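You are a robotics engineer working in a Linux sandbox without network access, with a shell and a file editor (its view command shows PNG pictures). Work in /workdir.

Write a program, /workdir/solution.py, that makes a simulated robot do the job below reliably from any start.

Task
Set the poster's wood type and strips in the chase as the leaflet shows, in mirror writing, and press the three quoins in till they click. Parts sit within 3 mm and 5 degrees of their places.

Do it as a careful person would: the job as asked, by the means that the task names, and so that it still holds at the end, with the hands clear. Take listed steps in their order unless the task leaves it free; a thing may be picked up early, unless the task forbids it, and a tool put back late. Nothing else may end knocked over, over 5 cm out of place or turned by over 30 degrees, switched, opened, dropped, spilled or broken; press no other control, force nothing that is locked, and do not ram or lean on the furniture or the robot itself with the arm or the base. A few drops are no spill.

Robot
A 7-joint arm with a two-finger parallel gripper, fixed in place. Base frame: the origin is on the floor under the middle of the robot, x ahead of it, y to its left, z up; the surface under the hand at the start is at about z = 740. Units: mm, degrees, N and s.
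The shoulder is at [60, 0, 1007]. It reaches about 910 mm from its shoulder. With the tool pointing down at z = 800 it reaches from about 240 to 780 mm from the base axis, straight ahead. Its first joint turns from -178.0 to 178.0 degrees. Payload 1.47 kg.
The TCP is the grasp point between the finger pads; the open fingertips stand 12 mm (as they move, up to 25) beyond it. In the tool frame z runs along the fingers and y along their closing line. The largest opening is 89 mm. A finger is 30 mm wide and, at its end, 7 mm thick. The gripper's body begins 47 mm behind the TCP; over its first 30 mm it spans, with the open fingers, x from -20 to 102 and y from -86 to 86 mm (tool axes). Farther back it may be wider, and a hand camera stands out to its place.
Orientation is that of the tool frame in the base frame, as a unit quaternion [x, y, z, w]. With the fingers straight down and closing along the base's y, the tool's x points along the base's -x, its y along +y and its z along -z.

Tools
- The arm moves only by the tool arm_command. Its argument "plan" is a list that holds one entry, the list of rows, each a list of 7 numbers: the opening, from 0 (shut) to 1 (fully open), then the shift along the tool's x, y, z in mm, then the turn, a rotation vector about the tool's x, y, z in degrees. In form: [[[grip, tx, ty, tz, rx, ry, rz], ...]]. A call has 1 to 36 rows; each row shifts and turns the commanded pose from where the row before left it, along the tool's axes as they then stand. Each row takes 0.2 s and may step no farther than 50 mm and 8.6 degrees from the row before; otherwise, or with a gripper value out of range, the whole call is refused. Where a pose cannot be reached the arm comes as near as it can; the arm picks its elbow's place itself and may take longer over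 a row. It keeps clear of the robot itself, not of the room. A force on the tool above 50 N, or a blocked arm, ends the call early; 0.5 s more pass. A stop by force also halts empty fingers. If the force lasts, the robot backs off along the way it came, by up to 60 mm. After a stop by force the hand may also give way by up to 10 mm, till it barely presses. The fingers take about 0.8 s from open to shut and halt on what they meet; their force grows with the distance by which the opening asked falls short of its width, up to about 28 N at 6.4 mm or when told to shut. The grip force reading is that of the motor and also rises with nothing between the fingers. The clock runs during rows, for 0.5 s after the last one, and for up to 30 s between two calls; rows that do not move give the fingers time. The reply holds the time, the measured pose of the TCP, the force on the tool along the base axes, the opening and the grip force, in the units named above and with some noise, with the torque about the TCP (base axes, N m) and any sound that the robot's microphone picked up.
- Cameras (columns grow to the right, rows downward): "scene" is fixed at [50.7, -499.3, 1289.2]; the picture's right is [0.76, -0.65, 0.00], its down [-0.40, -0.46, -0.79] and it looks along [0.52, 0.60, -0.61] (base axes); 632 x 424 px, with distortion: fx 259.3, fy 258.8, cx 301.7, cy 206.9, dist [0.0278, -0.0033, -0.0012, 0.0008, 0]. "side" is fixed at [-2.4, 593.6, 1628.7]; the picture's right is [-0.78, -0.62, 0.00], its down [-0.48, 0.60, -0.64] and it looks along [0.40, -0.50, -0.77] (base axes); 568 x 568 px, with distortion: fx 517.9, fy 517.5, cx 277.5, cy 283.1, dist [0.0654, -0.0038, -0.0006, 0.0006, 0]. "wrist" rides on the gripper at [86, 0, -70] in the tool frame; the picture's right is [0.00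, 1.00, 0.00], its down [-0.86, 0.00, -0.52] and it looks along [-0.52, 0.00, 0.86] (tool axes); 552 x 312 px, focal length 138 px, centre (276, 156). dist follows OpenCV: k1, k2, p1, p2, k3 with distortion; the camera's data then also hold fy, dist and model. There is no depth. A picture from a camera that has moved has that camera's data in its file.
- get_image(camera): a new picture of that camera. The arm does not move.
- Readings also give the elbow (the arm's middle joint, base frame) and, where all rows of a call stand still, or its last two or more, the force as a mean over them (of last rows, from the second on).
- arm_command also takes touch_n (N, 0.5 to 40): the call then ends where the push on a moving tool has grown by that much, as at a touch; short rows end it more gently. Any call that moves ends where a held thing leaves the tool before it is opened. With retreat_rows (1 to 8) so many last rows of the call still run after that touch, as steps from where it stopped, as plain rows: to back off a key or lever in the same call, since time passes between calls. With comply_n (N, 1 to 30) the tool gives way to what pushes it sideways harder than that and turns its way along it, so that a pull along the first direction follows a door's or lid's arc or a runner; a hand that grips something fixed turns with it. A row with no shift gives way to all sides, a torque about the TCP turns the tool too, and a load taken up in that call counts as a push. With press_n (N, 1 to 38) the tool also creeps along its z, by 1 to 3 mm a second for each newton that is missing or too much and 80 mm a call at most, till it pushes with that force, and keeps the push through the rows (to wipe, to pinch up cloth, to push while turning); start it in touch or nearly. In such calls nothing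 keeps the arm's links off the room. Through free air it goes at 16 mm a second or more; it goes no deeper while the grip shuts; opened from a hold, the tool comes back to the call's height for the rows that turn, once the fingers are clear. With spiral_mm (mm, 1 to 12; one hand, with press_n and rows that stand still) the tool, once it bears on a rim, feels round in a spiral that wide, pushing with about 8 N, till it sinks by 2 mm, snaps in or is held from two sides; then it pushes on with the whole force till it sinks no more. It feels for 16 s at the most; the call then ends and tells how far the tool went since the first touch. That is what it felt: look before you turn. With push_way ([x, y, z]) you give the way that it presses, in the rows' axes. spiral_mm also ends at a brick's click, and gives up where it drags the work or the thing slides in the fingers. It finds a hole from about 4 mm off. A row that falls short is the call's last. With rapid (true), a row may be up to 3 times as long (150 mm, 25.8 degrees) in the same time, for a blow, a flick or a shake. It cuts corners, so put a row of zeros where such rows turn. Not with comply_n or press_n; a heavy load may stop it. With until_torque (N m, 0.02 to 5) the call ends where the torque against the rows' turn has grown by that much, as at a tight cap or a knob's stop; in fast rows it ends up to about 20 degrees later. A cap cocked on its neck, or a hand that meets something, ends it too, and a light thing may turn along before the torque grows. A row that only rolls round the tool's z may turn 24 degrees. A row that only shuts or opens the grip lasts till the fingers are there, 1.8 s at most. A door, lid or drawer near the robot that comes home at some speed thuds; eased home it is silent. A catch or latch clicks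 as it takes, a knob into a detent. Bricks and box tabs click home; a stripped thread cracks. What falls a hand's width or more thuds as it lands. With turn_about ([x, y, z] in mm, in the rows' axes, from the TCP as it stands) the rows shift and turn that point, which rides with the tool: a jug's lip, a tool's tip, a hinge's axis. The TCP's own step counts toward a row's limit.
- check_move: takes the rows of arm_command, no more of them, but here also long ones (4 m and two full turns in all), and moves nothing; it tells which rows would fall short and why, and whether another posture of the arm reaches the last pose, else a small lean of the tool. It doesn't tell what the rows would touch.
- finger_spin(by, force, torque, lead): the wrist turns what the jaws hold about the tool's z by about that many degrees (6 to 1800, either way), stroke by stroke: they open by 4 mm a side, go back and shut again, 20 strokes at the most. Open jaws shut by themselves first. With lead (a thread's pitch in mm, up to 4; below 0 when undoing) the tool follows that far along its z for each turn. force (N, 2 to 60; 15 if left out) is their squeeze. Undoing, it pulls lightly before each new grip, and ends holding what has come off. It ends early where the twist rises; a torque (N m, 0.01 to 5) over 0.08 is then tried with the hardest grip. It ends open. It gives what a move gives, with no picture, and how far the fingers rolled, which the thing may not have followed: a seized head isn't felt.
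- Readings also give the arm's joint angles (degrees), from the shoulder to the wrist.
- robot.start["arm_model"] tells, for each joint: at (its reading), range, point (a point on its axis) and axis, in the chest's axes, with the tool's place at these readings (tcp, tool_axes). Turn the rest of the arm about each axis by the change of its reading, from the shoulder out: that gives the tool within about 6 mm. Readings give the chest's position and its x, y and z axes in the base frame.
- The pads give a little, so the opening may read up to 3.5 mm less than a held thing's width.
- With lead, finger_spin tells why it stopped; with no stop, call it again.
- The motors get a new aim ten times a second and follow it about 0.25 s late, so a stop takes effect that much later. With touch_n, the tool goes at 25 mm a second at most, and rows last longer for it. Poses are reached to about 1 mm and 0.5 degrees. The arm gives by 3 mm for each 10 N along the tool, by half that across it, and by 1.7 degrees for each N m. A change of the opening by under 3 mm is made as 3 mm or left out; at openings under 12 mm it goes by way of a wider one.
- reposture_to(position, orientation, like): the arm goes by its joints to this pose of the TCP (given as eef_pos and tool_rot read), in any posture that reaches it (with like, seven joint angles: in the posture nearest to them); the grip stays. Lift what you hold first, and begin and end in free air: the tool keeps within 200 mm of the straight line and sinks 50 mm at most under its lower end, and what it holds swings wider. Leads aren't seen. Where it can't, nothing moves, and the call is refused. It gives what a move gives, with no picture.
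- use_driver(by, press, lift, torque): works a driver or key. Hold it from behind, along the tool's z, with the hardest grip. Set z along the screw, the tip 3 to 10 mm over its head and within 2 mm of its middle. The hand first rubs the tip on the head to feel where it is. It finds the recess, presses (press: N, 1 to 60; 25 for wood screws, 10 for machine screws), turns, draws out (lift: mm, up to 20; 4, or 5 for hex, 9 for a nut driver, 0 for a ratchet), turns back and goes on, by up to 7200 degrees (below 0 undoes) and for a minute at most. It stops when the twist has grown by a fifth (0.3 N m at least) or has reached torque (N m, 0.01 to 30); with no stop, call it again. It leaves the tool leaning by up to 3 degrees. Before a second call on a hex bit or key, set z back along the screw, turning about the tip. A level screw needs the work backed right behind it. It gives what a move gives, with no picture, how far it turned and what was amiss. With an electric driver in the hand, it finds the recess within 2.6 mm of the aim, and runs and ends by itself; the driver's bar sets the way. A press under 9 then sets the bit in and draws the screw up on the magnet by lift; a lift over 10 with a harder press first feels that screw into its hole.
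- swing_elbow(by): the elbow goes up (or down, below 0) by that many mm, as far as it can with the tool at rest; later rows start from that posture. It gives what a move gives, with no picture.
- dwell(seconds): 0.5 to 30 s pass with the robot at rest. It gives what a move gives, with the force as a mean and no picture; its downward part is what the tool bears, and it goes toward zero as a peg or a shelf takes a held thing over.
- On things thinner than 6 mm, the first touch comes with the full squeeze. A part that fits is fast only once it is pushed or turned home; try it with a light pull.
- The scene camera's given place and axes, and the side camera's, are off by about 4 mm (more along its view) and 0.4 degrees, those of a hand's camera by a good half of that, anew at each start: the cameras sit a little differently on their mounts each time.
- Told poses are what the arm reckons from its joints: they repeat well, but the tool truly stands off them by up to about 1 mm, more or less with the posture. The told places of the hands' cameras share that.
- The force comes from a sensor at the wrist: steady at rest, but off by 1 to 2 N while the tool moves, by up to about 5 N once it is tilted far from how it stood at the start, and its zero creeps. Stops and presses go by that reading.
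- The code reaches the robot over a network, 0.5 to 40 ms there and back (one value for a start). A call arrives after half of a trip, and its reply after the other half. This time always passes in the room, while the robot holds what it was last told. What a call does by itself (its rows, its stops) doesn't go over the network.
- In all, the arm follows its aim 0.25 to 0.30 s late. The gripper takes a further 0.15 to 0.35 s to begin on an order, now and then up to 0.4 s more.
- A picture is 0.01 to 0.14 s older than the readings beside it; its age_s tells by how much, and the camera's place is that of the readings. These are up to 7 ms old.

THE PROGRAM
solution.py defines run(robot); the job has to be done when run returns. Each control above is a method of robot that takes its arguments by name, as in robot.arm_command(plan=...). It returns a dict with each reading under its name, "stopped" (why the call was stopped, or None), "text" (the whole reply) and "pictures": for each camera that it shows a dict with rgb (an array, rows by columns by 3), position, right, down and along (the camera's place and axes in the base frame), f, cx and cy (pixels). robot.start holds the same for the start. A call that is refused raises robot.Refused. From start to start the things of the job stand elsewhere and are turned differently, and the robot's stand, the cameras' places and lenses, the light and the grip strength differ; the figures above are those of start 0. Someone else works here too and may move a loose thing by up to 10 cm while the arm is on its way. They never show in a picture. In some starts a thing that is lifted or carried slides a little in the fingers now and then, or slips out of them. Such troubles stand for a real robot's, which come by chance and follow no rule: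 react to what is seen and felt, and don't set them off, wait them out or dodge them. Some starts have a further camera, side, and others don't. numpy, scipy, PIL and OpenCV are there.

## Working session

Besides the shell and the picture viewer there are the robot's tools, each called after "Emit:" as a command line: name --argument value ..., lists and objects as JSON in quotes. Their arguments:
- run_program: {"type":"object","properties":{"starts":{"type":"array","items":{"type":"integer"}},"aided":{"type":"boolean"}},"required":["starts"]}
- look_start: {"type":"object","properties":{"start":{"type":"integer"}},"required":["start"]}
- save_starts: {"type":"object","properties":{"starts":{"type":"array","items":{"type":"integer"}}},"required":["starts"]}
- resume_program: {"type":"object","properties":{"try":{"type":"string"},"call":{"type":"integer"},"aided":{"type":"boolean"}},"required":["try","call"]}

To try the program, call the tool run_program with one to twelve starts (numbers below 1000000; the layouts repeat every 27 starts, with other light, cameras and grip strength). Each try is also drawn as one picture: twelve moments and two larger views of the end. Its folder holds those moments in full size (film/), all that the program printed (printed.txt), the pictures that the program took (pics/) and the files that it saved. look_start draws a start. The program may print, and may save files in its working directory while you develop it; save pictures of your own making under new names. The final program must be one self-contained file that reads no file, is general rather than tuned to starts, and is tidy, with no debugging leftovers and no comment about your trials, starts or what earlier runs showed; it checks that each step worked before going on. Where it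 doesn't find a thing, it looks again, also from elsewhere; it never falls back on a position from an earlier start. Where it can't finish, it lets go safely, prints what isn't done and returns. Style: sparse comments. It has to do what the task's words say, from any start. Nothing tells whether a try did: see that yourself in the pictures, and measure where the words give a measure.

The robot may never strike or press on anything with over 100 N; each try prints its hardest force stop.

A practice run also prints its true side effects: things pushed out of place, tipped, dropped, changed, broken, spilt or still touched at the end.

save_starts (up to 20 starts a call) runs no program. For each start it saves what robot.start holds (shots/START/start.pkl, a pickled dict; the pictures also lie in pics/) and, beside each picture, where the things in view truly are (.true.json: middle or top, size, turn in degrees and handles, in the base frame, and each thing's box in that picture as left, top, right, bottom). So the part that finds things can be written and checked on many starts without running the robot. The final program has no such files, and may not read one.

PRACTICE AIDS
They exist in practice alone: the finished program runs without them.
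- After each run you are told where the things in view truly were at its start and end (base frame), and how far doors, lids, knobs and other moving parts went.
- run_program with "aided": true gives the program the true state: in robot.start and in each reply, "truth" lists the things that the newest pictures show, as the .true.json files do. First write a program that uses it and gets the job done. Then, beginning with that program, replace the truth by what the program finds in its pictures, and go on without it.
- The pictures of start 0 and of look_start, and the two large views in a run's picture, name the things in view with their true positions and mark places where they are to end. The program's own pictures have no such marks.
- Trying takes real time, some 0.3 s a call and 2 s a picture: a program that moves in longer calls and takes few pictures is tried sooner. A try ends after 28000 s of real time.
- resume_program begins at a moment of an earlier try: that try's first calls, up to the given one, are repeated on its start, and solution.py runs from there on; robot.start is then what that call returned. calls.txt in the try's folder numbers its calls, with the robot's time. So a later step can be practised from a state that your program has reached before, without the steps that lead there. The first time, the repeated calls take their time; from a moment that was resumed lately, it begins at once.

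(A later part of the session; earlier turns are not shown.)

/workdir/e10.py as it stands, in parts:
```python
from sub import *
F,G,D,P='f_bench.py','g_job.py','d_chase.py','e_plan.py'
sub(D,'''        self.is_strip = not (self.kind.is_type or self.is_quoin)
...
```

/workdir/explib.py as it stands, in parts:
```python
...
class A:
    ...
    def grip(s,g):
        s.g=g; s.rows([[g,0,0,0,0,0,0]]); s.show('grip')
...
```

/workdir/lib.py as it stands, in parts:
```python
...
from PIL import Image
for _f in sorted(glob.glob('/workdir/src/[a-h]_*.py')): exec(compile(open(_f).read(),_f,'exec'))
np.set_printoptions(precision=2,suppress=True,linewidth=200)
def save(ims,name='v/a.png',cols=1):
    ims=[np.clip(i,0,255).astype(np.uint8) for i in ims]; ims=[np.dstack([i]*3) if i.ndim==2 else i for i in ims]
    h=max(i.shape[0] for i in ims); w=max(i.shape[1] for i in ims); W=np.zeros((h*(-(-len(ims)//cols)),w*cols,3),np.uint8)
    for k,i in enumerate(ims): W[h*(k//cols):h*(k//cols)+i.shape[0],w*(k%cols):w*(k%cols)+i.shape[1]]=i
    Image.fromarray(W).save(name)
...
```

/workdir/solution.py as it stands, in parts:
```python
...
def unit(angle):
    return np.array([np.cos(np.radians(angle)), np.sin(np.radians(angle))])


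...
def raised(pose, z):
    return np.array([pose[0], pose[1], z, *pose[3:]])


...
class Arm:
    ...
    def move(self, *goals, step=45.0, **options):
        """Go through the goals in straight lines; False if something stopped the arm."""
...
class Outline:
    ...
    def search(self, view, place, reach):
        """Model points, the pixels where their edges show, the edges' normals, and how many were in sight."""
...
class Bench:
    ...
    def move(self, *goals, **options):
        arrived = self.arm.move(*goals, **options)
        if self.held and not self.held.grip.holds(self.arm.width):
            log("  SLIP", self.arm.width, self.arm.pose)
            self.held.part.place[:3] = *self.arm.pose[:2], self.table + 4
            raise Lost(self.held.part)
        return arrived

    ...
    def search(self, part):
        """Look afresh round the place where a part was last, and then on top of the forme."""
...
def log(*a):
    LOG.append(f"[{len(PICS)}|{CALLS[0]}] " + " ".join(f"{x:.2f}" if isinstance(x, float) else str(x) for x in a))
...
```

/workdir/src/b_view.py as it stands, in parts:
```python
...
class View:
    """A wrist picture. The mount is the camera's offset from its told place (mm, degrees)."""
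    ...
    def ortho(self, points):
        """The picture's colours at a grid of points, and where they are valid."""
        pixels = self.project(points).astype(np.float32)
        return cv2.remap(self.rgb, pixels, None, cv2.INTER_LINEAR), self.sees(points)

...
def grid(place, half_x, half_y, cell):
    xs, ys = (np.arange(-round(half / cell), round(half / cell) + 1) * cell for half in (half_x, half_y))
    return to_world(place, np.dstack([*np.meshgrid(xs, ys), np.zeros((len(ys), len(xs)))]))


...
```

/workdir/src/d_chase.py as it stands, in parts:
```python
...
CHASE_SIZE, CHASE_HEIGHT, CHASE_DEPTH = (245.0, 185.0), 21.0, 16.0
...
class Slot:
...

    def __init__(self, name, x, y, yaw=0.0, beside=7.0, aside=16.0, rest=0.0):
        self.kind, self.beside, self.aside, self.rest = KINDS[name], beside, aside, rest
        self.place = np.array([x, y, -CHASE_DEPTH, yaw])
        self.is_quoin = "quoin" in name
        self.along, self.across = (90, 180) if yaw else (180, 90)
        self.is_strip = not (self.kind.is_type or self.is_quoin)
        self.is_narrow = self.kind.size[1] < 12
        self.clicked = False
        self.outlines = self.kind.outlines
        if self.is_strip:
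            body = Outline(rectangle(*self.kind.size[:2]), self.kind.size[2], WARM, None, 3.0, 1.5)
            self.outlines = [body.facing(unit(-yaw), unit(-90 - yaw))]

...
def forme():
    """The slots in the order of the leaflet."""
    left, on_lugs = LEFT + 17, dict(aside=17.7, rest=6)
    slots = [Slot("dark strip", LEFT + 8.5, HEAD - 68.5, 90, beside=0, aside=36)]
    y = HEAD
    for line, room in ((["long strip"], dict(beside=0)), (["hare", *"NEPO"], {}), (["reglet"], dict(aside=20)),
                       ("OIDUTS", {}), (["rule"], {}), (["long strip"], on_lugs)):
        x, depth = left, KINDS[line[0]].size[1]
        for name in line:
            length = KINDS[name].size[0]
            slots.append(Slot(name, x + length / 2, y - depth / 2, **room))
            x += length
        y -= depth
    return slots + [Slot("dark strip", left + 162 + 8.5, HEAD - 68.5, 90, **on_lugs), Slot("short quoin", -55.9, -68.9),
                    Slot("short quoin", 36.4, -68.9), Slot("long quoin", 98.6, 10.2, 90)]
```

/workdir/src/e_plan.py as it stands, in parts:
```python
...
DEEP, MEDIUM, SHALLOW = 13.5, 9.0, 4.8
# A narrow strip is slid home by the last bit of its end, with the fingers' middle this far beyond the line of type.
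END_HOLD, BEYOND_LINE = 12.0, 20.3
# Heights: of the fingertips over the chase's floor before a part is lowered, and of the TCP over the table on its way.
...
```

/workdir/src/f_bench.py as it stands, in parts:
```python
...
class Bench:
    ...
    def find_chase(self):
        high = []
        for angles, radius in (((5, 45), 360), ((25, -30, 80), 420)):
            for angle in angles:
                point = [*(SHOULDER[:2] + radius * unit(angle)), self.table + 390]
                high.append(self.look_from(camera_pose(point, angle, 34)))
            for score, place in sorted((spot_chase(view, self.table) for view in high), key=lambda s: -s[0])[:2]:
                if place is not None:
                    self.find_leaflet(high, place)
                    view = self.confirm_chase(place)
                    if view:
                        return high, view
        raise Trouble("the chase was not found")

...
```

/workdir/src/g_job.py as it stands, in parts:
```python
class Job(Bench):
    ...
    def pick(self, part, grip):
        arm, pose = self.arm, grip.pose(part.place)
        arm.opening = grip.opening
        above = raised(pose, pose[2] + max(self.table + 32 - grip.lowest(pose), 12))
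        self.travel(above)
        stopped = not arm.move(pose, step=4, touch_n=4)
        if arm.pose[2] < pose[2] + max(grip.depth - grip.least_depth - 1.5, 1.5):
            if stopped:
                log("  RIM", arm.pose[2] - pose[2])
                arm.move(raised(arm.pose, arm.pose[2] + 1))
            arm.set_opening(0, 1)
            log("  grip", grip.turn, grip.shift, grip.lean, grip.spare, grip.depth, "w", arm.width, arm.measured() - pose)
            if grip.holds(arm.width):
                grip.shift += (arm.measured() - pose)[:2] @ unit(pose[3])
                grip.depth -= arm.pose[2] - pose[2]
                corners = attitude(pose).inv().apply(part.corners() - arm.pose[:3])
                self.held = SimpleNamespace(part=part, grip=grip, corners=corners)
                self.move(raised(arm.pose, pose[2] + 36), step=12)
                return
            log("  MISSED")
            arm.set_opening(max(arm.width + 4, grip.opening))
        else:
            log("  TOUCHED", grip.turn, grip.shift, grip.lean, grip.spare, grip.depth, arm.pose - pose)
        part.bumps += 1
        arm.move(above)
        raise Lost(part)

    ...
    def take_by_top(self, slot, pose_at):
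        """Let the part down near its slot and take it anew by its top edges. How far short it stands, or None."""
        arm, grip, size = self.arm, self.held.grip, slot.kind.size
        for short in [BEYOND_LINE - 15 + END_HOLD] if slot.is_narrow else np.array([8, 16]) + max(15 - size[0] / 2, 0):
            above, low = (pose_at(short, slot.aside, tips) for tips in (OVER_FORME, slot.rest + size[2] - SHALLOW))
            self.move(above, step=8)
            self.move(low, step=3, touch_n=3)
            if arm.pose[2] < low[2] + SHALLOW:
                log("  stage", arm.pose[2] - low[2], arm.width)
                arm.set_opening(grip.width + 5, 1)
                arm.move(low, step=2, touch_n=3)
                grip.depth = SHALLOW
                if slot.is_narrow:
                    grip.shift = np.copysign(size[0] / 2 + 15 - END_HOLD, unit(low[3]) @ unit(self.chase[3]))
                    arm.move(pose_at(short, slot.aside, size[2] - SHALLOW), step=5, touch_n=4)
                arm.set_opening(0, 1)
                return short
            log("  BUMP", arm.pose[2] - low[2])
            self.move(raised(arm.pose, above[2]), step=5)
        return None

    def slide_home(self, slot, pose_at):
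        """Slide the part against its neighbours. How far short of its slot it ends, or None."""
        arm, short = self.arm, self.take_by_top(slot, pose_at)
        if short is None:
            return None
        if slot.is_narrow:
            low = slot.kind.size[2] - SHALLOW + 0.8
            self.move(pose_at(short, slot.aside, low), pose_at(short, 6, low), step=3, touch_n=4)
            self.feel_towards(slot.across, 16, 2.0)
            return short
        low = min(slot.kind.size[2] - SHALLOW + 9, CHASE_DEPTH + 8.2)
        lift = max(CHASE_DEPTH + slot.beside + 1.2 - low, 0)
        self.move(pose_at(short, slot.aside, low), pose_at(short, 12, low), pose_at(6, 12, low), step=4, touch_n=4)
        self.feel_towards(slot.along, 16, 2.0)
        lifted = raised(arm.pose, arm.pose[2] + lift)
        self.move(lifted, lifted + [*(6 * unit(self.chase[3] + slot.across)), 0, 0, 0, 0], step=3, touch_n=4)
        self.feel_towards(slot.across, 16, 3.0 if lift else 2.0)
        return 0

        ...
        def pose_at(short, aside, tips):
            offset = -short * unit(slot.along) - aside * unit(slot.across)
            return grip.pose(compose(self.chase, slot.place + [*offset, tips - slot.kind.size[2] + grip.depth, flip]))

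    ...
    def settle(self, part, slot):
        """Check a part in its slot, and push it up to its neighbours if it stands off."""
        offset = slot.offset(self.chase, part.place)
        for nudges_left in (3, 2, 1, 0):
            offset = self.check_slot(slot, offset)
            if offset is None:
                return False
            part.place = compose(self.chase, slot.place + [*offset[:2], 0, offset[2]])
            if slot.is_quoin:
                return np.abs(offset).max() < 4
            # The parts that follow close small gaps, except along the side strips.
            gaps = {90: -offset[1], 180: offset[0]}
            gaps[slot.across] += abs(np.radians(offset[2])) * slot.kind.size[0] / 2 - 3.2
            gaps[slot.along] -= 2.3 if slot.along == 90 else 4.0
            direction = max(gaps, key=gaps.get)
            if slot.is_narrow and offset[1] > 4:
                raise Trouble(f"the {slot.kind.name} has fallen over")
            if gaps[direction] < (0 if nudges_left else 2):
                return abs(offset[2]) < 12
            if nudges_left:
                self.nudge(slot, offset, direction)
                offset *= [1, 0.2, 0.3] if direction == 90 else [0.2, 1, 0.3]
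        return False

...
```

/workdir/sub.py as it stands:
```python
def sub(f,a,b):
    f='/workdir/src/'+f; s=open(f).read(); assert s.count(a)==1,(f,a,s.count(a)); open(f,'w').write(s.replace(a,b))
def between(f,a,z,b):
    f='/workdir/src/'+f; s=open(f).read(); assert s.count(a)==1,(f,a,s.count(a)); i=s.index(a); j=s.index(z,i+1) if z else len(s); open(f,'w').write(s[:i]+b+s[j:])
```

```bash
cd /workdir && cat > e11.py <<'E'
from sub import *
sub('g_job.py','''                    grip.shift = np.copysign(size[0] / 2 + 15 - END_HOLD, unit(low[3]) @ unit(self.chase[3]))
                    arm.move(pose_at(short, slot.aside, size[2] - SHALLOW), step=5, touch_n=4)
''','''                    grip.shift = np.copysign(size[0] / 2 + 15 - END_HOLD, unit(low[3]) @ unit(self.chase[3]))
                    end = pose_at(short, slot.aside, size[2] - SHALLOW)
                    # Higher on the way there, so that the fingers' thick parts pass over the type.
                    arm.move(raised(low, low[2] + 3))
                    arm.move(raised(end, end[2] + 3), end, step=5, touch_n=4)
''')
sub('g_job.py','low = min(slot.kind.size[2] - SHALLOW + 9, CHASE_DEPTH + 8.2)','low = slot.kind.size[2] - SHALLOW + 9')
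sub('e_plan.py','END_HOLD, BEYOND_LINE = 12.0, 20.3','END_HOLD, BEYOND_LINE = 12.0, 20.3')
sub('d_chase.py','dict(aside=20)','dict(aside=24)')
sub('g_job.py','for nudges_left in (3, 2, 1, 0):','for nudges_left in range(5, -1, -1):')
sub('g_job.py','has fallen over','does not stand upright against the line')
E
python e11.py && cat > final.py <<'E'
# builds the final solution.py from src/[a-h]
import glob,re,ast
out=[]
for f in sorted(glob.glob('/workdir/src/[a-h]_*.py')):
    for l in open(f):
        if re.match(r'\s*log(_\w+)?\(',l) or l.rstrip().endswith('# dev'): continue
        out.append(l)
s=''.join(out); s=re.sub(r'\n{4,}','\n\n\n',s).strip()+'\n'
t=ast.parse(s); assert not re.search(r'\blog(_\w+)?\(',s.replace('np.log(',''))
open('/workdir/solution.py','w').write(s)
for fn in ast.walk(t):
    if isinstance(fn,ast.FunctionDef):
        st={n.id for n in ast.walk(fn) if isinstance(n,ast.Name) and isinstance(n.ctx,ast.Store)}
        ld={n.id for n in ast.walk(fn) if isinstance(n,ast.Name) and isinstance(n.ctx,ast.Load)}
        un=(st|{a.arg for a in fn.args.args})-ld-{'_','self'}
        if un: print('unused',fn.name,un)
names=[n.name for n in ast.walk(t) if isinstance(n,(ast.FunctionDef,ast.ClassDef))]+[x.id for n in t.body if isinstance(n,ast.Assign) for x in ast.walk(n.targets[0]) if isinstance(x,ast.Name)]+[a.asname or a.name for n in t.body if isinstance(n,(ast.Import,ast.ImportFrom)) for a in n.names]
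print('once',[n for n in names if len(re.findall(r'\b'+n+r'\b',s))<2 and n not in('run','__init__')])
print(len(s.splitlines()),'lines; longest',max(map(len,s.splitlines())))
E
python final.py && python -c "import solution" && python - <<'E'
import pickle,glob,json,numpy as np
r=[]
for f in sorted(glob.glob('/workdir/shots/*/start.pkl')):
    s=pickle.load(open(f,'rb')); r.append([*s['chest position'],*s['eef_pos']])
r=np.array(r); print(len(r), r.min(0), r.max(0))
E
grep -h ' chase \[' runs/0[23]*/log.txt | awk -F'[][]' '{split($4,a," "); print a[3]}' | sort -n | sed -n '1p;$p'
```

```text
760.2
761.5
Traceback (most recent call last):
  File "/workdir/final.py", line 9, in <module>
    t=ast.parse(s); assert not re.search(r'\blog(_\w+)?\(',s.replace('np.log(',''))
    return compile(source, filename, mode, flags,
                   _feature_version=feature_version, optimize=optimize)
  File "<unknown>", line 1035
    part.bumps += 1
    ^^^^
IndentationError: expected an indented block after 'else' statement on line 1034
```

```bash
cd /workdir && python - <<'E'
from sub import *
sub('g_job.py','''        else:
            log("  TOUCHED"''','''        else:  # dev
            log("  TOUCHED"''')
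E
python final.py && python -c "import solution" && python - <<'E'
import pickle,glob,json,numpy as np
r=[]
for f in sorted(glob.glob('/workdir/shots/*/start.pkl')):
    s=pickle.load(open(f,'rb')); r.append([*s['chest position'],*s['eef_pos']])
r=np.array(r); print(len(r), r.min(0), r.max(0))
E
grep -n "#" solution.py; tail -12 solution.py
```

```text
unused find_chase {'score'}
once []
1416 lines; longest 128
50 [-3.0000e-01 -2.0000e-01  1.0067e+03 -2.9300e+01 -3.2690e+02  9.8150e+02] [2.0000e-01 4.0000e-01 1.0072e+03 5.3020e+02 5.2290e+02 1.0834e+03]
266:        # Pool neighbours along the same edge against grain.
334:# The faces as they lie in the chase: mirrored, with +y towards the head.
476:# The chase's own frame: x to the right, y towards the head, z from the top of its walls.
591:# A finger's section: distance from its pad, and from its tip.
596:# Where to grip, as a share of the part's length, and how much wider than the part to open.
598:# How far down a part's sides the fingertips reach: deep to carry it, shallow to set it between its neighbours.
600:# A narrow strip is slid home by the last bit of its end, with the fingers' middle this far beyond the line of type.
602:# Heights: of the fingertips over the chase's floor before a part is lowered, and of the TCP over the table on its way.
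751:        # The camera's told place and the tool's differ by a steady offset; go by the tool's.
1193:                    # Higher on the way there, so that the fingers' thick parts pass over the type.
1299:            # The parts that follow close small gaps, except along the side strips.
        left = [f"not set: {slot.kind.name}" for slot in self.slots[self.done:]]
        return left + [f"not clicked in: {slot.kind.name}" for slot in self.slots if slot.is_quoin and not slot.clicked]


def run(robot):
    job = Job(robot)
    try:
        faults = job.work()
    except Exception as trouble:
        faults = [f"stopped: {trouble}"]
        job.empty_hand()
    print("; ".join(faults + job.undone()) or "The forme is set and the three quoins have clicked.")
```

```bash
cd /workdir && python - <<'E'
from sub import *
sub('f_bench.py','for score, place in sorted((spot_chase','for _, place in sorted((spot_chase')
E
python final.py && cp -r src old/src_033 && cp solution.py old/final_033.py
```

```text
once []
1416 lines; longest 128
```

Emit:
run_program --starts '[1015,1016,1017,1018,1019,1020,1021,1022,1023,1024]'

```text
start 1015: the program ran to its end; ended at 54 s after 28 calls; force stops 0; side effects: none; picture: runs/033_start1015/film.png
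truly, at the start (base frame, mm): poster chase middle [543.0, 55.0, 750.0], turned -165.0 degrees; poster letter o block middle [716.0, 401.0, 752.0], turned 87.0 degrees; poster letter p block middle [468.0, 365.0, 756.0], turned -86.0 degrees; poster letter e block middle [389.0, 282.0, 756.0], turned 86.0 degrees; poster letter n block middle [369.0, 432.0, 756.0], turned -169.0 degrees; hare cut block middle [542.0, 440.0, 756.0], turned -93.0 degrees; poster letter s block middle [442.0, 518.0, 752.0], turned -73.0 degrees; poster letter t block middle [402.0, 361.0, 756.0], turned -167.0 degrees; poster letter u block middle [542.0, 365.0, 756.0], turned -93.0 degrees; poster letter d block middle [545.0, 272.0, 756.0], turned -178.0 degrees; poster letter i block middle [374.0, 505.0, 752.0], turned -82.0 degrees; poster letter o block middle [639.0, 425.0, 756.0], turned 40.0 degrees; long furniture strip middle [650.0, -229.0, 752.0], turned -89.0 degrees; long furniture strip middle [476.0, -230.0, 752.0], turned -89.0 degrees; dark furniture strip middle [602.0, -230.0, 752.0], turned -91.0 degrees; dark furniture strip middle [428.0, -230.0, 752.0], turned -91.0 degrees
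truly, at the end (base frame, mm): poster chase middle [483.0, 95.0, 750.0], turned -166.0 degrees; poster letter o block middle [716.0, 401.0, 752.0], turned 87.0 degrees; poster letter p block middle [468.0, 365.0, 756.0], turned -86.0 degrees; poster letter e block middle [389.0, 282.0, 756.0], turned 86.0 degrees; poster letter n block middle [369.0, 432.0, 756.0], turned -169.0 degrees; hare cut block middle [542.0, 440.0, 756.0], turned -93.0 degrees; poster letter s block middle [442.0, 518.0, 752.0], turned -73.0 degrees; poster letter t block middle [402.0, 361.0, 756.0], turned -167.0 degrees; poster letter u block middle [542.0, 365.0, 756.0], turned -93.0 degrees; poster letter d block middle [545.0, 272.0, 756.0], turned -178.0 degrees; poster letter i block middle [374.0, 505.0, 752.0], turned -82.0 degrees; poster letter o block middle [639.0, 425.0, 756.0], turned 40.0 degrees; long furniture strip middle [650.0, -229.0, 752.0], turned -89.0 degrees; long furniture strip middle [476.0, -230.0, 752.0], turned -89.0 degrees; dark furniture strip middle [602.0, -230.0, 752.0], turned -91.0 degrees; dark furniture strip middle [428.0, -230.0, 752.0], turned -91.0 degrees
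stopped: the chase's floor was not felt; not set: dark strip; not set: long strip; not set: hare; not set: N; not set: E; not set: P; not set: O; not set: reglet; not set: O; not set: I; not set: D; not set: U; not set: T; not set: S; not set: rule; not set: long strip; not set: dark strip; not set: short quoin; not set: short quoin; not set: long quoin; not clicked in: short quoin; not clicked in: short quoin; not clicked in: long quoin

start 1016: the program ran to its end; ended at 1119 s after 698 calls; force stops 0; side effects: none; picture: runs/033_start1016/film.png
truly, at the start (base frame, mm): poster chase middle [529.0, 32.0, 750.0], turned -91.0 degrees; poster letter o block middle [764.0, 308.0, 752.0], turned 50.0 degrees; poster letter p block middle [448.0, 302.0, 756.0], turned -141.0 degrees; poster letter e block middle [482.0, 237.0, 756.0], turned -173.0 degrees; poster letter n block middle [375.0, 435.0, 756.0], turned 102.0 degrees; hare cut block middle [519.0, 407.0, 756.0], turned 0.0 degrees; poster letter s block middle [433.0, 434.0, 756.0], turned -175.0 degrees; poster letter t block middle [372.0, 290.0, 756.0], turned -8.0 degrees; poster letter u block middle [542.0, 330.0, 756.0], turned -94.0 degrees; poster letter d block middle [541.0, 255.0, 756.0], turned -87.0 degrees; poster letter i block middle [376.0, 231.0, 756.0], turned -153.0 degrees; poster letter o block middle [645.0, 285.0, 756.0], turned 2.0 degrees; long furniture strip middle [762.0, -311.0, 748.0], turned -93.0 degrees; long furniture strip middle [465.0, -277.0, 752.0], turned -93.0 degrees; dark furniture strip middle [591.0, -286.0, 752.0], turned -95.0 degrees; dark furniture strip middle [417.0, -273.0, 752.0], turned -95.0 degrees
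truly, at the end (base frame, mm): poster chase middle [529.0, 32.0, 750.0], turned -91.0 degrees; poster letter o block middle [521.0, 108.0, 757.0], turned 89.0 degrees; poster letter p block middle [570.0, 7.0, 757.0], turned -91.0 degrees; poster letter e block middle [570.0, 34.0, 757.0], turned -91.0 degrees; poster letter n block middle [571.0, 62.0, 757.0], turned 89.0 degrees; hare cut block middle [571.0, 100.0, 757.0], turned -91.0 degrees; poster letter s block middle [519.0, -24.0, 757.0], turned 89.0 degrees; poster letter t block middle [519.0, 4.0, 757.0], turned -91.0 degrees; poster letter u block middle [520.0, 33.0, 757.0], turned -91.0 degrees; poster letter d block middle [521.0, 63.0, 757.0], turned -91.0 degrees; poster letter i block middle [521.0, 85.0, 757.0], turned -91.0 degrees; poster letter o block middle [569.0, -23.0, 757.0], turned -91.0 degrees; long furniture strip middle [480.0, 44.0, 753.0], turned 89.0 degrees; long furniture strip middle [600.0, 41.0, 753.0], turned 89.0 degrees; dark furniture strip middle [541.0, 132.0, 753.0], turned -1.0 degrees; dark furniture strip middle [538.0, -48.0, 753.0], turned -1.0 degrees
The forme is set and the three quoins have clicked.

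start 1017: the program ran to its end; ended at 940 s after 620 calls; force stops 0; side effects: none; picture: runs/033_start1017/film.png
truly, at the start (base frame, mm): poster chase middle [547.0, 89.0, 750.0], turned 174.0 degrees; poster letter o block middle [602.0, 428.0, 756.0], turned -88.0 degrees; poster letter p block middle [398.0, 320.0, 756.0], turned -17.0 degrees; poster letter e block middle [462.0, 271.0, 756.0], turned 92.0 degrees; poster letter n block middle [378.0, 443.0, 756.0], turned -120.0 degrees; hare cut block middle [517.0, 424.0, 756.0], turned -58.0 degrees; poster letter s block middle [350.0, 324.0, 756.0], turned 3.0 degrees; poster letter t block middle [398.0, 385.0, 756.0], turned 76.0 degrees; poster letter u block middle [532.0, 350.0, 756.0], turned -90.0 degrees; poster letter d block middle [536.0, 275.0, 756.0], turned -84.0 degrees; poster letter i block middle [388.0, 267.0, 756.0], turned -88.0 degrees; poster letter o block middle [717.0, 357.0, 752.0], turned 20.0 degrees; long furniture strip middle [649.0, -242.0, 752.0], turned -91.0 degrees; long furniture strip middle [475.0, -236.0, 752.0], turned -91.0 degrees; dark furniture strip middle [601.0, -240.0, 752.0], turned -93.0 degrees; dark furniture strip middle [427.0, -234.0, 752.0], turned -93.0 degrees
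truly, at the end (base frame, mm): poster chase middle [547.0, 89.0, 750.0], turned 174.0 degrees; poster letter o block middle [488.0, 54.0, 757.0], turned 174.0 degrees; poster letter p block middle [519.0, 51.0, 757.0], turned 174.0 degrees; poster letter e block middle [545.0, 48.0, 757.0], turned 174.0 degrees; poster letter n block middle [573.0, 45.0, 757.0], turned 174.0 degrees; hare cut block middle [611.0, 41.0, 757.0], turned 174.0 degrees; poster letter s block middle [492.0, 104.0, 757.0], turned -6.0 degrees; poster letter t block middle [520.0, 101.0, 757.0], turned 174.0 degrees; poster letter u block middle [548.0, 98.0, 757.0], turned 174.0 degrees; poster letter d block middle [578.0, 95.0, 757.0], turned 174.0 degrees; poster letter i block middle [600.0, 92.0, 757.0], turned 174.0 degrees; poster letter o block middle [623.0, 90.0, 757.0], turned 174.0 degrees; long furniture strip middle [562.0, 136.0, 753.0], turned -6.0 degrees; long furniture strip middle [550.0, 18.0, 753.0], turned -6.0 degrees; dark furniture strip middle [467.0, 88.0, 753.0], turned 84.0 degrees; dark furniture strip middle [646.0, 69.0, 753.0], turned 84.0 degrees
The forme is set and the three quoins have clicked.

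start 1018: the program ran to its end; ended at 1034 s after 681 calls; force stops 0; side effects: none; picture: runs/033_start1018/film.png
truly, at the start (base frame, mm): poster chase middle [535.0, 115.0, 750.0], turned -171.0 degrees; poster letter o block middle [641.0, 396.0, 756.0], turned 60.0 degrees; poster letter p block middle [496.0, 374.0, 756.0], turned 154.0 degrees; poster letter e block middle [472.0, 324.0, 756.0], turned 82.0 degrees; poster letter n block middle [390.0, 486.0, 756.0], turned -90.0 degrees; hare cut block middle [563.0, 464.0, 756.0], turned -99.0 degrees; poster letter s block middle [489.0, 473.0, 756.0], turned -94.0 degrees; poster letter t block middle [420.0, 412.0, 756.0], turned 75.0 degrees; poster letter u block middle [554.0, 390.0, 756.0], turned -100.0 degrees; poster letter d block middle [546.0, 315.0, 756.0], turned -93.0 degrees; poster letter i block middle [399.0, 332.0, 756.0], turned -98.0 degrees; poster letter o block middle [616.0, 329.0, 756.0], turned -15.0 degrees; long furniture strip middle [704.0, -227.0, 748.0], turned 83.0 degrees; long furniture strip middle [477.0, -175.0, 752.0], turned -89.0 degrees; dark furniture strip middle [603.0, -175.0, 752.0], turned -91.0 degrees; dark furniture strip middle [429.0, -175.0, 752.0], turned -91.0 degrees
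truly, at the end (base frame, mm): poster chase middle [462.0, 96.0, 750.0], turned -170.0 degrees; poster letter o block middle [416.0, 47.0, 757.0], turned 10.0 degrees; poster letter p block middle [445.0, 52.0, 757.0], turned -170.0 degrees; poster letter e block middle [472.0, 57.0, 757.0], turned -170.0 degrees; poster letter n block middle [499.0, 62.0, 757.0], turned -170.0 degrees; hare cut block middle [537.0, 68.0, 757.0], turned -170.0 degrees; poster letter s block middle [405.0, 96.0, 757.0], turned -170.0 degrees; poster letter t block middle [433.0, 101.0, 757.0], turned -170.0 degrees; poster letter u block middle [461.0, 106.0, 757.0], turned -170.0 degrees; poster letter d block middle [490.0, 111.0, 757.0], turned -170.0 degrees; poster letter i block middle [512.0, 115.0, 757.0], turned -170.0 degrees; poster letter o block middle [535.0, 119.0, 757.0], turned 10.0 degrees; long furniture strip middle [464.0, 147.0, 753.0], turned -170.0 degrees; long furniture strip middle [485.0, 29.0, 753.0], turned 10.0 degrees; dark furniture strip middle [386.0, 74.0, 753.0], turned 100.0 degrees; dark furniture strip middle [562.0, 105.0, 753.0], turned 100.0 degrees
The forme is set and the three quoins have clicked.

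start 1019: the program ran to its end; ended at 1149 s after 718 calls; force stops 0; side effects: none; picture: runs/033_start1019/film.png
truly, at the start (base frame, mm): poster chase middle [446.0, 461.0, 750.0], turned -146.0 degrees; poster letter o block middle [268.0, 766.0, 756.0], turned -53.0 degrees; poster letter p block middle [187.0, 609.0, 756.0], turned 76.0 degrees; poster letter e block middle [245.0, 557.0, 756.0], turned 127.0 degrees; poster letter n block middle [83.0, 646.0, 756.0], turned 174.0 degrees; hare cut block middle [210.0, 720.0, 756.0], turned -54.0 degrees; poster letter s block middle [152.0, 674.0, 756.0], turned -49.0 degrees; poster letter t block middle [141.0, 569.0, 756.0], turned 128.0 degrees; poster letter u block middle [256.0, 661.0, 756.0], turned -55.0 degrees; poster letter d block middle [303.0, 603.0, 756.0], turned -48.0 degrees; poster letter i block middle [198.0, 521.0, 756.0], turned -22.0 degrees; poster letter o block middle [307.0, 688.0, 756.0], turned 42.0 degrees; long furniture strip middle [735.0, 329.0, 752.0], turned -46.0 degrees; long furniture strip middle [608.0, 209.0, 752.0], turned -46.0 degrees; dark furniture strip middle [700.0, 296.0, 752.0], turned -48.0 degrees; dark furniture strip middle [573.0, 176.0, 752.0], turned -48.0 degrees
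truly, at the end (base frame, mm): poster chase middle [446.0, 461.0, 750.0], turned -146.0 degrees; poster letter o block middle [424.0, 396.0, 757.0], turned -146.0 degrees; poster letter p block middle [449.0, 413.0, 757.0], turned -146.0 degrees; poster letter e block middle [471.0, 428.0, 757.0], turned -146.0 degrees; poster letter n block middle [494.0, 444.0, 757.0], turned 34.0 degrees; hare cut block middle [526.0, 466.0, 757.0], turned -146.0 degrees; poster letter s block middle [394.0, 437.0, 757.0], turned -146.0 degrees; poster letter t block middle [417.0, 452.0, 757.0], turned -146.0 degrees; poster letter u block middle [440.0, 468.0, 757.0], turned -146.0 degrees; poster letter d block middle [466.0, 485.0, 757.0], turned -146.0 degrees; poster letter i block middle [484.0, 498.0, 757.0], turned -146.0 degrees; poster letter o block middle [503.0, 511.0, 757.0], turned 34.0 degrees; long furniture strip middle [427.0, 507.0, 753.0], turned -145.0 degrees; long furniture strip middle [494.0, 408.0, 753.0], turned 34.0 degrees; dark furniture strip middle [386.0, 408.0, 753.0], turned 124.0 degrees; dark furniture strip middle [534.0, 509.0, 753.0], turned 124.0 degrees
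The forme is set and the three quoins have clicked.

start 1020: the program ran to its end; ended at 1498 s after 939 calls; force stops 0; side effects: none; picture: runs/033_start1020/film.png
truly, at the start (base frame, mm): poster chase middle [494.0, 172.0, 750.0], turned 68.0 degrees; poster letter o block middle [573.0, 554.0, 756.0], turned 111.0 degrees; poster letter p block middle [422.0, 490.0, 756.0], turned -176.0 degrees; poster letter e block middle [416.0, 358.0, 756.0], turned -102.0 degrees; poster letter n block middle [328.0, 536.0, 756.0], turned -144.0 degrees; hare cut block middle [492.0, 540.0, 756.0], turned -93.0 degrees; poster letter s block middle [362.0, 412.0, 756.0], turned 96.0 degrees; poster letter t block middle [344.0, 465.0, 756.0], turned 89.0 degrees; poster letter u block middle [492.0, 465.0, 756.0], turned -93.0 degrees; poster letter d block middle [492.0, 390.0, 756.0], turned -86.0 degrees; poster letter i block middle [424.0, 429.0, 756.0], turned -24.0 degrees; poster letter o block middle [680.0, 482.0, 752.0], turned 125.0 degrees; long furniture strip middle [719.0, -211.0, 748.0], turned -74.0 degrees; long furniture strip middle [427.0, -125.0, 752.0], turned -89.0 degrees; dark furniture strip middle [553.0, -125.0, 752.0], turned -91.0 degrees; dark furniture strip middle [379.0, -125.0, 752.0], turned -91.0 degrees
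truly, at the end (base frame, mm): poster chase middle [494.0, 172.0, 750.0], turned 68.0 degrees; poster letter o block middle [477.0, 239.0, 757.0], turned 68.0 degrees; poster letter p block middle [466.0, 211.0, 757.0], turned 68.0 degrees; poster letter e block middle [456.0, 186.0, 757.0], turned 68.0 degrees; poster letter n block middle [445.0, 160.0, 757.0], turned -112.0 degrees; hare cut block middle [430.0, 124.0, 757.0], turned 68.0 degrees; poster letter s block middle [534.0, 238.0, 757.0], turned 71.0 degrees; poster letter t block middle [519.0, 208.0, 757.0], turned 69.0 degrees; poster letter u block middle [506.0, 177.0, 757.0], turned 68.0 degrees; poster letter d block middle [491.0, 140.0, 757.0], turned 68.0 degrees; poster letter i block middle [483.0, 120.0, 757.0], turned 68.0 degrees; poster letter o block middle [474.0, 99.0, 757.0], turned 68.0 degrees; long furniture strip middle [537.0, 144.0, 753.0], turned 67.0 degrees; long furniture strip middle [425.0, 190.0, 753.0], turned 68.0 degrees; dark furniture strip middle [448.0, 83.0, 753.0], turned -22.0 degrees; dark furniture strip middle [338.0, 208.0, 748.0], turned -120.0 degrees
stopped: the dark strip could not be set; not set: dark strip; not set: short quoin; not set: short quoin; not set: long quoin; not clicked in: short quoin; not clicked in: short quoin; not clicked in: long quoin

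start 1021: the program ran to its end; ended at 1039 s after 668 calls; force stops 0; side effects: none; picture: runs/033_start1021/film.png
truly, at the start (base frame, mm): poster chase middle [473.0, 181.0, 750.0], turned -93.0 degrees; poster letter o block middle [671.0, 543.0, 752.0], turned -133.0 degrees; poster letter p block middle [537.0, 581.0, 756.0], turned 142.0 degrees; poster letter e block middle [407.0, 381.0, 756.0], turned -93.0 degrees; poster letter n block middle [379.0, 436.0, 756.0], turned 138.0 degrees; hare cut block middle [439.0, 564.0, 756.0], turned 39.0 degrees; poster letter s block middle [310.0, 372.0, 756.0], turned -71.0 degrees; poster letter t block middle [311.0, 443.0, 756.0], turned 65.0 degrees; poster letter u block middle [464.0, 466.0, 756.0], turned -33.0 degrees; poster letter d block middle [471.0, 405.0, 756.0], turned -85.0 degrees; poster letter i block middle [369.0, 501.0, 756.0], turned 40.0 degrees; poster letter o block middle [661.0, 429.0, 752.0], turned 63.0 degrees; long furniture strip middle [736.0, -189.0, 748.0], turned 140.0 degrees; long furniture strip middle [427.0, -125.0, 752.0], turned -89.0 degrees; dark furniture strip middle [553.0, -125.0, 752.0], turned -91.0 degrees; dark furniture strip middle [379.0, -125.0, 752.0], turned -91.0 degrees
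truly, at the end (base frame, mm): poster chase middle [474.0, 181.0, 750.0], turned -93.0 degrees; poster letter o block middle [468.0, 257.0, 757.0], turned -93.0 degrees; poster letter p block middle [513.0, 155.0, 757.0], turned -93.0 degrees; poster letter e block middle [514.0, 182.0, 757.0], turned -93.0 degrees; poster letter n block middle [516.0, 210.0, 757.0], turned 87.0 degrees; hare cut block middle [517.0, 248.0, 757.0], turned -93.0 degrees; poster letter s block middle [462.0, 126.0, 757.0], turned -93.0 degrees; poster letter t block middle [463.0, 154.0, 757.0], turned -93.0 degrees; poster letter u block middle [464.0, 182.0, 757.0], turned -93.0 degrees; poster letter d block middle [466.0, 212.0, 757.0], turned -93.0 degrees; poster letter i block middle [467.0, 234.0, 757.0], turned 87.0 degrees; poster letter o block middle [512.0, 125.0, 757.0], turned 87.0 degrees; long furniture strip middle [424.0, 194.0, 753.0], turned -93.0 degrees; long furniture strip middle [544.0, 189.0, 753.0], turned 87.0 degrees; dark furniture strip middle [487.0, 281.0, 753.0], turned -3.0 degrees; dark furniture strip middle [480.0, 102.0, 753.0], turned -3.0 degrees
The forme is set and the three quoins have clicked.

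start 1022: the program ran to its end; ended at 1308 s after 752 calls; force stops 0; side effects: none; picture: runs/033_start1022/film.png
truly, at the start (base frame, mm): poster chase middle [341.0, 436.0, 750.0], turned 134.0 degrees; poster letter o block middle [170.0, 754.0, 756.0], turned -59.0 degrees; poster letter p block middle [102.0, 620.0, 756.0], turned -58.0 degrees; poster letter e block middle [140.0, 544.0, 756.0], turned 63.0 degrees; poster letter n block middle [-16.0, 626.0, 756.0], turned -50.0 degrees; hare cut block middle [91.0, 728.0, 756.0], turned -49.0 degrees; poster letter s block middle [59.0, 660.0, 756.0], turned -163.0 degrees; poster letter t block middle [36.0, 572.0, 756.0], turned 133.0 degrees; poster letter u block middle [143.0, 674.0, 756.0], turned -50.0 degrees; poster letter d block middle [193.0, 599.0, 756.0], turned -36.0 degrees; poster letter i block middle [88.0, 517.0, 756.0], turned -47.0 degrees; poster letter o block middle [263.0, 667.0, 756.0], turned -117.0 degrees; long furniture strip middle [658.0, 330.0, 752.0], turned -46.0 degrees; long furniture strip middle [530.0, 212.0, 752.0], turned -46.0 degrees; dark furniture strip middle [637.0, 277.0, 752.0], turned 142.0 degrees; dark furniture strip middle [495.0, 179.0, 752.0], turned -48.0 degrees
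truly, at the end (base frame, mm): poster chase middle [341.0, 436.0, 750.0], turned 134.0 degrees; poster letter o block middle [400.0, 388.0, 757.0], turned -46.0 degrees; poster letter p block middle [295.0, 425.0, 757.0], turned 134.0 degrees; poster letter e block middle [313.0, 406.0, 757.0], turned 134.0 degrees; poster letter n block middle [333.0, 386.0, 757.0], turned -46.0 degrees; hare cut block middle [359.0, 358.0, 757.0], turned 134.0 degrees; poster letter s block middle [308.0, 483.0, 757.0], turned -46.0 degrees; poster letter t block middle [328.0, 463.0, 757.0], turned 134.0 degrees; poster letter u block middle [348.0, 442.0, 757.0], turned 134.0 degrees; poster letter d block middle [369.0, 421.0, 757.0], turned 134.0 degrees; poster letter i block middle [384.0, 405.0, 757.0], turned -46.0 degrees; poster letter o block middle [274.0, 447.0, 757.0], turned -46.0 degrees; long furniture strip middle [298.0, 380.0, 753.0], turned 134.0 degrees; long furniture strip middle [384.0, 463.0, 753.0], turned 134.0 degrees; dark furniture strip middle [279.0, 487.0, 753.0], turned -136.0 degrees; dark furniture strip middle [404.0, 358.0, 753.0], turned 44.0 degrees
The forme is set and the three quoins have clicked.

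start 1023: the program ran to its end; ended at 1207 s after 787 calls; force stops 0; side effects: none; picture: runs/033_start1023/film.png
truly, at the start (base frame, mm): poster chase middle [439.0, 368.0, 750.0], turned -47.0 degrees; poster letter o block middle [301.0, 678.0, 756.0], turned -116.0 degrees; poster letter p block middle [198.0, 552.0, 756.0], turned -153.0 degrees; poster letter e block middle [231.0, 514.0, 756.0], turned 134.0 degrees; poster letter n block middle [56.0, 581.0, 756.0], turned 98.0 degrees; hare cut block middle [176.0, 689.0, 756.0], turned 55.0 degrees; poster letter s block middle [126.0, 621.0, 756.0], turned -43.0 degrees; poster letter t block middle [147.0, 573.0, 756.0], turned -48.0 degrees; poster letter u block middle [227.0, 600.0, 756.0], turned -135.0 degrees; poster letter d block middle [312.0, 559.0, 756.0], turned -150.0 degrees; poster letter i block middle [207.0, 449.0, 756.0], turned -64.0 degrees; poster letter o block middle [352.0, 600.0, 756.0], turned -35.0 degrees; long furniture strip middle [726.0, 266.0, 752.0], turned -44.0 degrees; long furniture strip middle [602.0, 143.0, 752.0], turned -44.0 degrees; dark furniture strip middle [692.0, 232.0, 752.0], turned -46.0 degrees; dark furniture strip middle [569.0, 109.0, 752.0], turned -46.0 degrees
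truly, at the end (base frame, mm): poster chase middle [439.0, 369.0, 750.0], turned -47.0 degrees; poster letter o block middle [506.0, 356.0, 757.0], turned 133.0 degrees; poster letter p block middle [485.0, 379.0, 757.0], turned -47.0 degrees; poster letter e block middle [467.0, 398.0, 757.0], turned -47.0 degrees; poster letter n block middle [448.0, 419.0, 757.0], turned 133.0 degrees; hare cut block middle [422.0, 447.0, 757.0], turned -47.0 degrees; poster letter s block middle [470.0, 322.0, 757.0], turned 133.0 degrees; poster letter t block middle [451.0, 342.0, 757.0], turned -47.0 degrees; poster letter u block middle [432.0, 363.0, 757.0], turned -47.0 degrees; poster letter d block middle [411.0, 384.0, 757.0], turned -47.0 degrees; poster letter i block middle [396.0, 401.0, 757.0], turned -47.0 degrees; poster letter o block middle [380.0, 418.0, 757.0], turned 133.0 degrees; long furniture strip middle [483.0, 424.0, 753.0], turned -47.0 degrees; long furniture strip middle [396.0, 343.0, 753.0], turned 133.0 degrees; dark furniture strip middle [378.0, 449.0, 753.0], turned 43.0 degrees; dark furniture strip middle [501.0, 317.0, 753.0], turned 43.0 degrees
The forme is set and the three quoins have clicked.

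start 1024: the program ran to its end; ended at 1540 s after 925 calls; force stops 0; side effects: none; picture: runs/033_start1024/film.png
truly, at the start (base frame, mm): poster chase middle [418.0, 400.0, 750.0], turned -45.0 degrees; poster letter o block middle [243.0, 691.0, 756.0], turned -41.0 degrees; poster letter p block middle [164.0, 553.0, 756.0], turned -45.0 degrees; poster letter e block middle [205.0, 519.0, 756.0], turned 29.0 degrees; poster letter n block middle [42.0, 581.0, 756.0], turned 111.0 degrees; hare cut block middle [168.0, 676.0, 756.0], turned -60.0 degrees; poster letter s block middle [115.0, 610.0, 756.0], turned -47.0 degrees; poster letter t block middle [91.0, 492.0, 756.0], turned -8.0 degrees; poster letter u block middle [237.0, 614.0, 756.0], turned -153.0 degrees; poster letter d block middle [273.0, 558.0, 756.0], turned 153.0 degrees; poster letter i block middle [171.0, 464.0, 756.0], turned 40.0 degrees; poster letter o block middle [334.0, 746.0, 752.0], turned 132.0 degrees; long furniture strip middle [726.0, 266.0, 752.0], turned -44.0 degrees; long furniture strip middle [603.0, 143.0, 752.0], turned -44.0 degrees; dark furniture strip middle [692.0, 232.0, 752.0], turned -46.0 degrees; dark furniture strip middle [569.0, 109.0, 752.0], turned -46.0 degrees
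truly, at the end (base frame, mm): poster chase middle [418.0, 400.0, 750.0], turned -45.0 degrees; poster letter o block middle [485.0, 391.0, 757.0], turned 135.0 degrees; poster letter p block middle [464.0, 412.0, 757.0], turned -45.0 degrees; poster letter e block middle [445.0, 431.0, 757.0], turned -45.0 degrees; poster letter n block middle [425.0, 451.0, 757.0], turned 135.0 degrees; hare cut block middle [398.0, 478.0, 757.0], turned -45.0 degrees; poster letter s block middle [451.0, 354.0, 757.0], turned 135.0 degrees; poster letter t block middle [431.0, 374.0, 757.0], turned -45.0 degrees; poster letter u block middle [411.0, 394.0, 757.0], turned -45.0 degrees; poster letter d block middle [390.0, 415.0, 757.0], turned -45.0 degrees; poster letter i block middle [374.0, 431.0, 757.0], turned 135.0 degrees; poster letter o block middle [358.0, 447.0, 757.0], turned 135.0 degrees; long furniture strip middle [460.0, 457.0, 753.0], turned -45.0 degrees; long furniture strip middle [376.0, 372.0, 753.0], turned 135.0 degrees; dark furniture strip middle [481.0, 352.0, 753.0], turned 45.0 degrees; dark furniture strip middle [354.0, 478.0, 753.0], turned 45.0 degrees
The forme is set and the three quoins have clicked.
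```

```bash
cd /workdir; ls runs/033_start1020 runs/033_start1020/pics | head -30; ls runs/033_start1020/pics | wc -l; cat runs/033_start1015/calls.txt | head -40; cat lib.py; cat runs/033_start1020/pics/$(ls runs/033_start1020/pics | grep json | sed -n 10p)
```

```text
runs/033_start1020:
calls.txt
film
film.png
pics
printed.txt
solution.py

runs/033_start1020/pics:
000_scene.json
000_scene.png
000_side.json
000_side.png
000_wrist.json
000_wrist.png
003_wrist.json
003_wrist.png
005_wrist.json
005_wrist.png
008_wrist.json
008_wrist.png
017_wrist.json
017_wrist.png
020_wrist.json
020_wrist.png
022_wrist.json
022_wrist.png
025_wrist.json
025_wrist.png
028_wrist.json
300
1 6.0 s arm_command
2 6.0 s get_image
3 7.9 s arm_command
4 7.9 s get_image
5 12.2 s arm_command
6 12.2 s get_image
7 14.9 s arm_command
8 16.1 s arm_command
9 17.2 s arm_command
10 18.4 s arm_command
11 19.3 s arm_command
12 20.6 s arm_command
13 20.6 s get_image
14 25.1 s arm_command
15 25.1 s get_image
16 29.3 s arm_command
17 29.3 s get_image
18 33.8 s arm_command
19 33.8 s get_image
20 38.6 s arm_command
21 38.6 s get_image
22 40.5 s arm_command
23 40.5 s get_image
24 44.5 s arm_command
25 44.5 s get_image
26 47.0 s arm_command
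27 52.5 s arm_command
28 54.1 s arm_command
import pickle,glob,sys,time
from PIL import Image
for _f in sorted(glob.glob('/workdir/src/[a-h]_*.py')): exec(compile(open(_f).read(),_f,'exec'))
np.set_printoptions(precision=2,suppress=True,linewidth=200)
def save(ims,name='v/a.png',cols=1):
    ims=[np.clip(i,0,255).astype(np.uint8) for i in ims]; ims=[np.dstack([i]*3) if i.ndim==2 else i for i in ims]
    h=max(i.shape[0] for i in ims); w=max(i.shape[1] for i in ims); W=np.zeros((h*(-(-len(ims)//cols)),w*cols,3),np.uint8)
    for k,i in enumerate(ims): W[h*(k//cols):h*(k//cols)+i.shape[0],w*(k%cols):w*(k%cols)+i.shape[1]]=i
    Image.fromarray(W).save(name)
def tname(t):
    n=t['name']
    if 'hare' in n: return 'hare'
    if 'letter' in n: return n.split()[2].upper()
    if 'furniture' in n: return n.split()[0]+' strip'
    return 'chase' if 'chase' in n else n
def mkview(p,mount=None): return View(p,np.array(p['position']),p['w'],p['mount'] if mount is None else np.array(mount,float))
def draw(v,polys,k=3,col=(0,255,255),im=None):
    im=cv2.resize(v.rgb,None,fx=k,fy=k,interpolation=cv2.INTER_CUBIC) if im is None else im
    for p in polys: cv2.polylines(im,[np.int32(((v.project(p)+.5)*k-.5)*16)],True,col,1,cv2.LINE_AA,4)
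    return im
def box3(place,l,w,z,x=0,y=0): return to_world(place,np.c_[rectangle(l,w,x,y),np.full(4,z)])
def log(*a): pass
{"position": [423.7, 213.5, 919.1], "right": [0.481, 0.8768, -0.0018], "down": [0.7494, -0.41, 0.5199], "along": [0.4551, -0.2515, -0.8542], "f": 137.6, "cx": 276.0, "cy": 156.0, "age_s": 0.048}
```

View /workdir/runs/033_start1015/film.png

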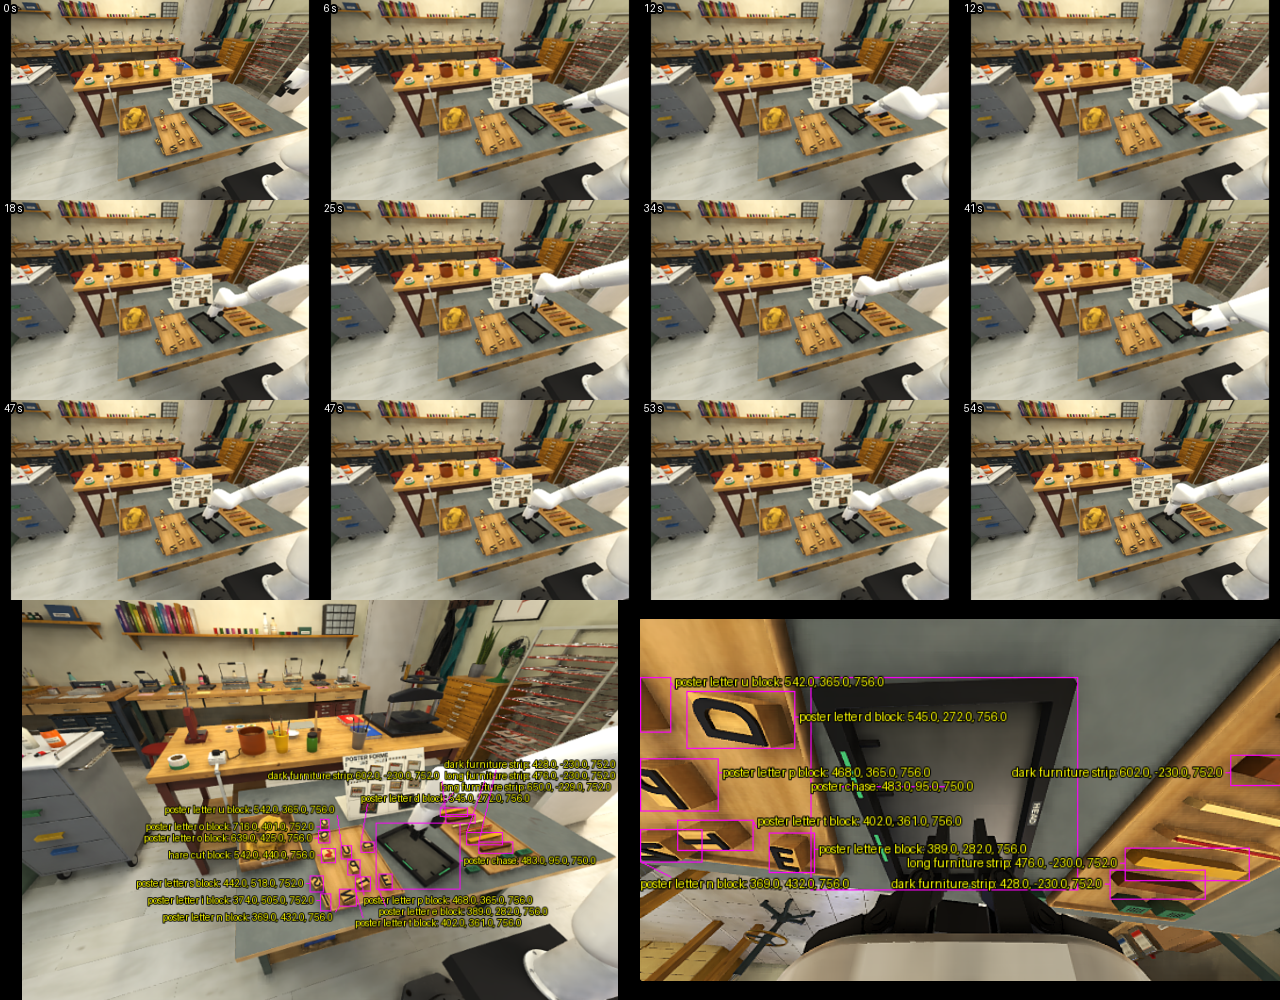

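```bash
cd /workdir && cat > zf.py <<'E'
# ortho crops for FINAL runs: python zf.py run x y yaw cols calls...   (calls: a-b range or list; only pictures near the chase)
from lib import *
import json
r=sys.argv[1]; ch=np.array([float(sys.argv[2]),float(sys.argv[3]),763,float(sys.argv[4])]); a,b=map(int,sys.argv[6].split('-')); ims=[]
for f in sorted(glob.glob(f'runs/{r}/pics/*_wrist.json'),key=lambda f:int(f.split('/')[-1].split('_')[0])):
    n=int(f.split('/')[-1].split('_')[0]); p=json.load(open(f))
    if a<=n<=b and np.hypot(*(np.array(p['position'][:2])-ch[:2]))<210:
        p['rgb']=np.array(Image.open(f[:-4]+'png').convert('RGB')); v=View(p,np.array(p['position']),88,np.zeros(6))
        c,ok=v.ortho(grid(ch,130,100,0.8)); c=np.ascontiguousarray(c[::-1]*1.15); cv2.putText(c,str(n),(3,14),0,.5,(0,255,255)); ims.append(c)
print(len(ims)); save(ims[:16],cols=int(sys.argv[5]))
E
python zf.py 033_start1020 494 172 68 4 440-660
```

```text
23
```

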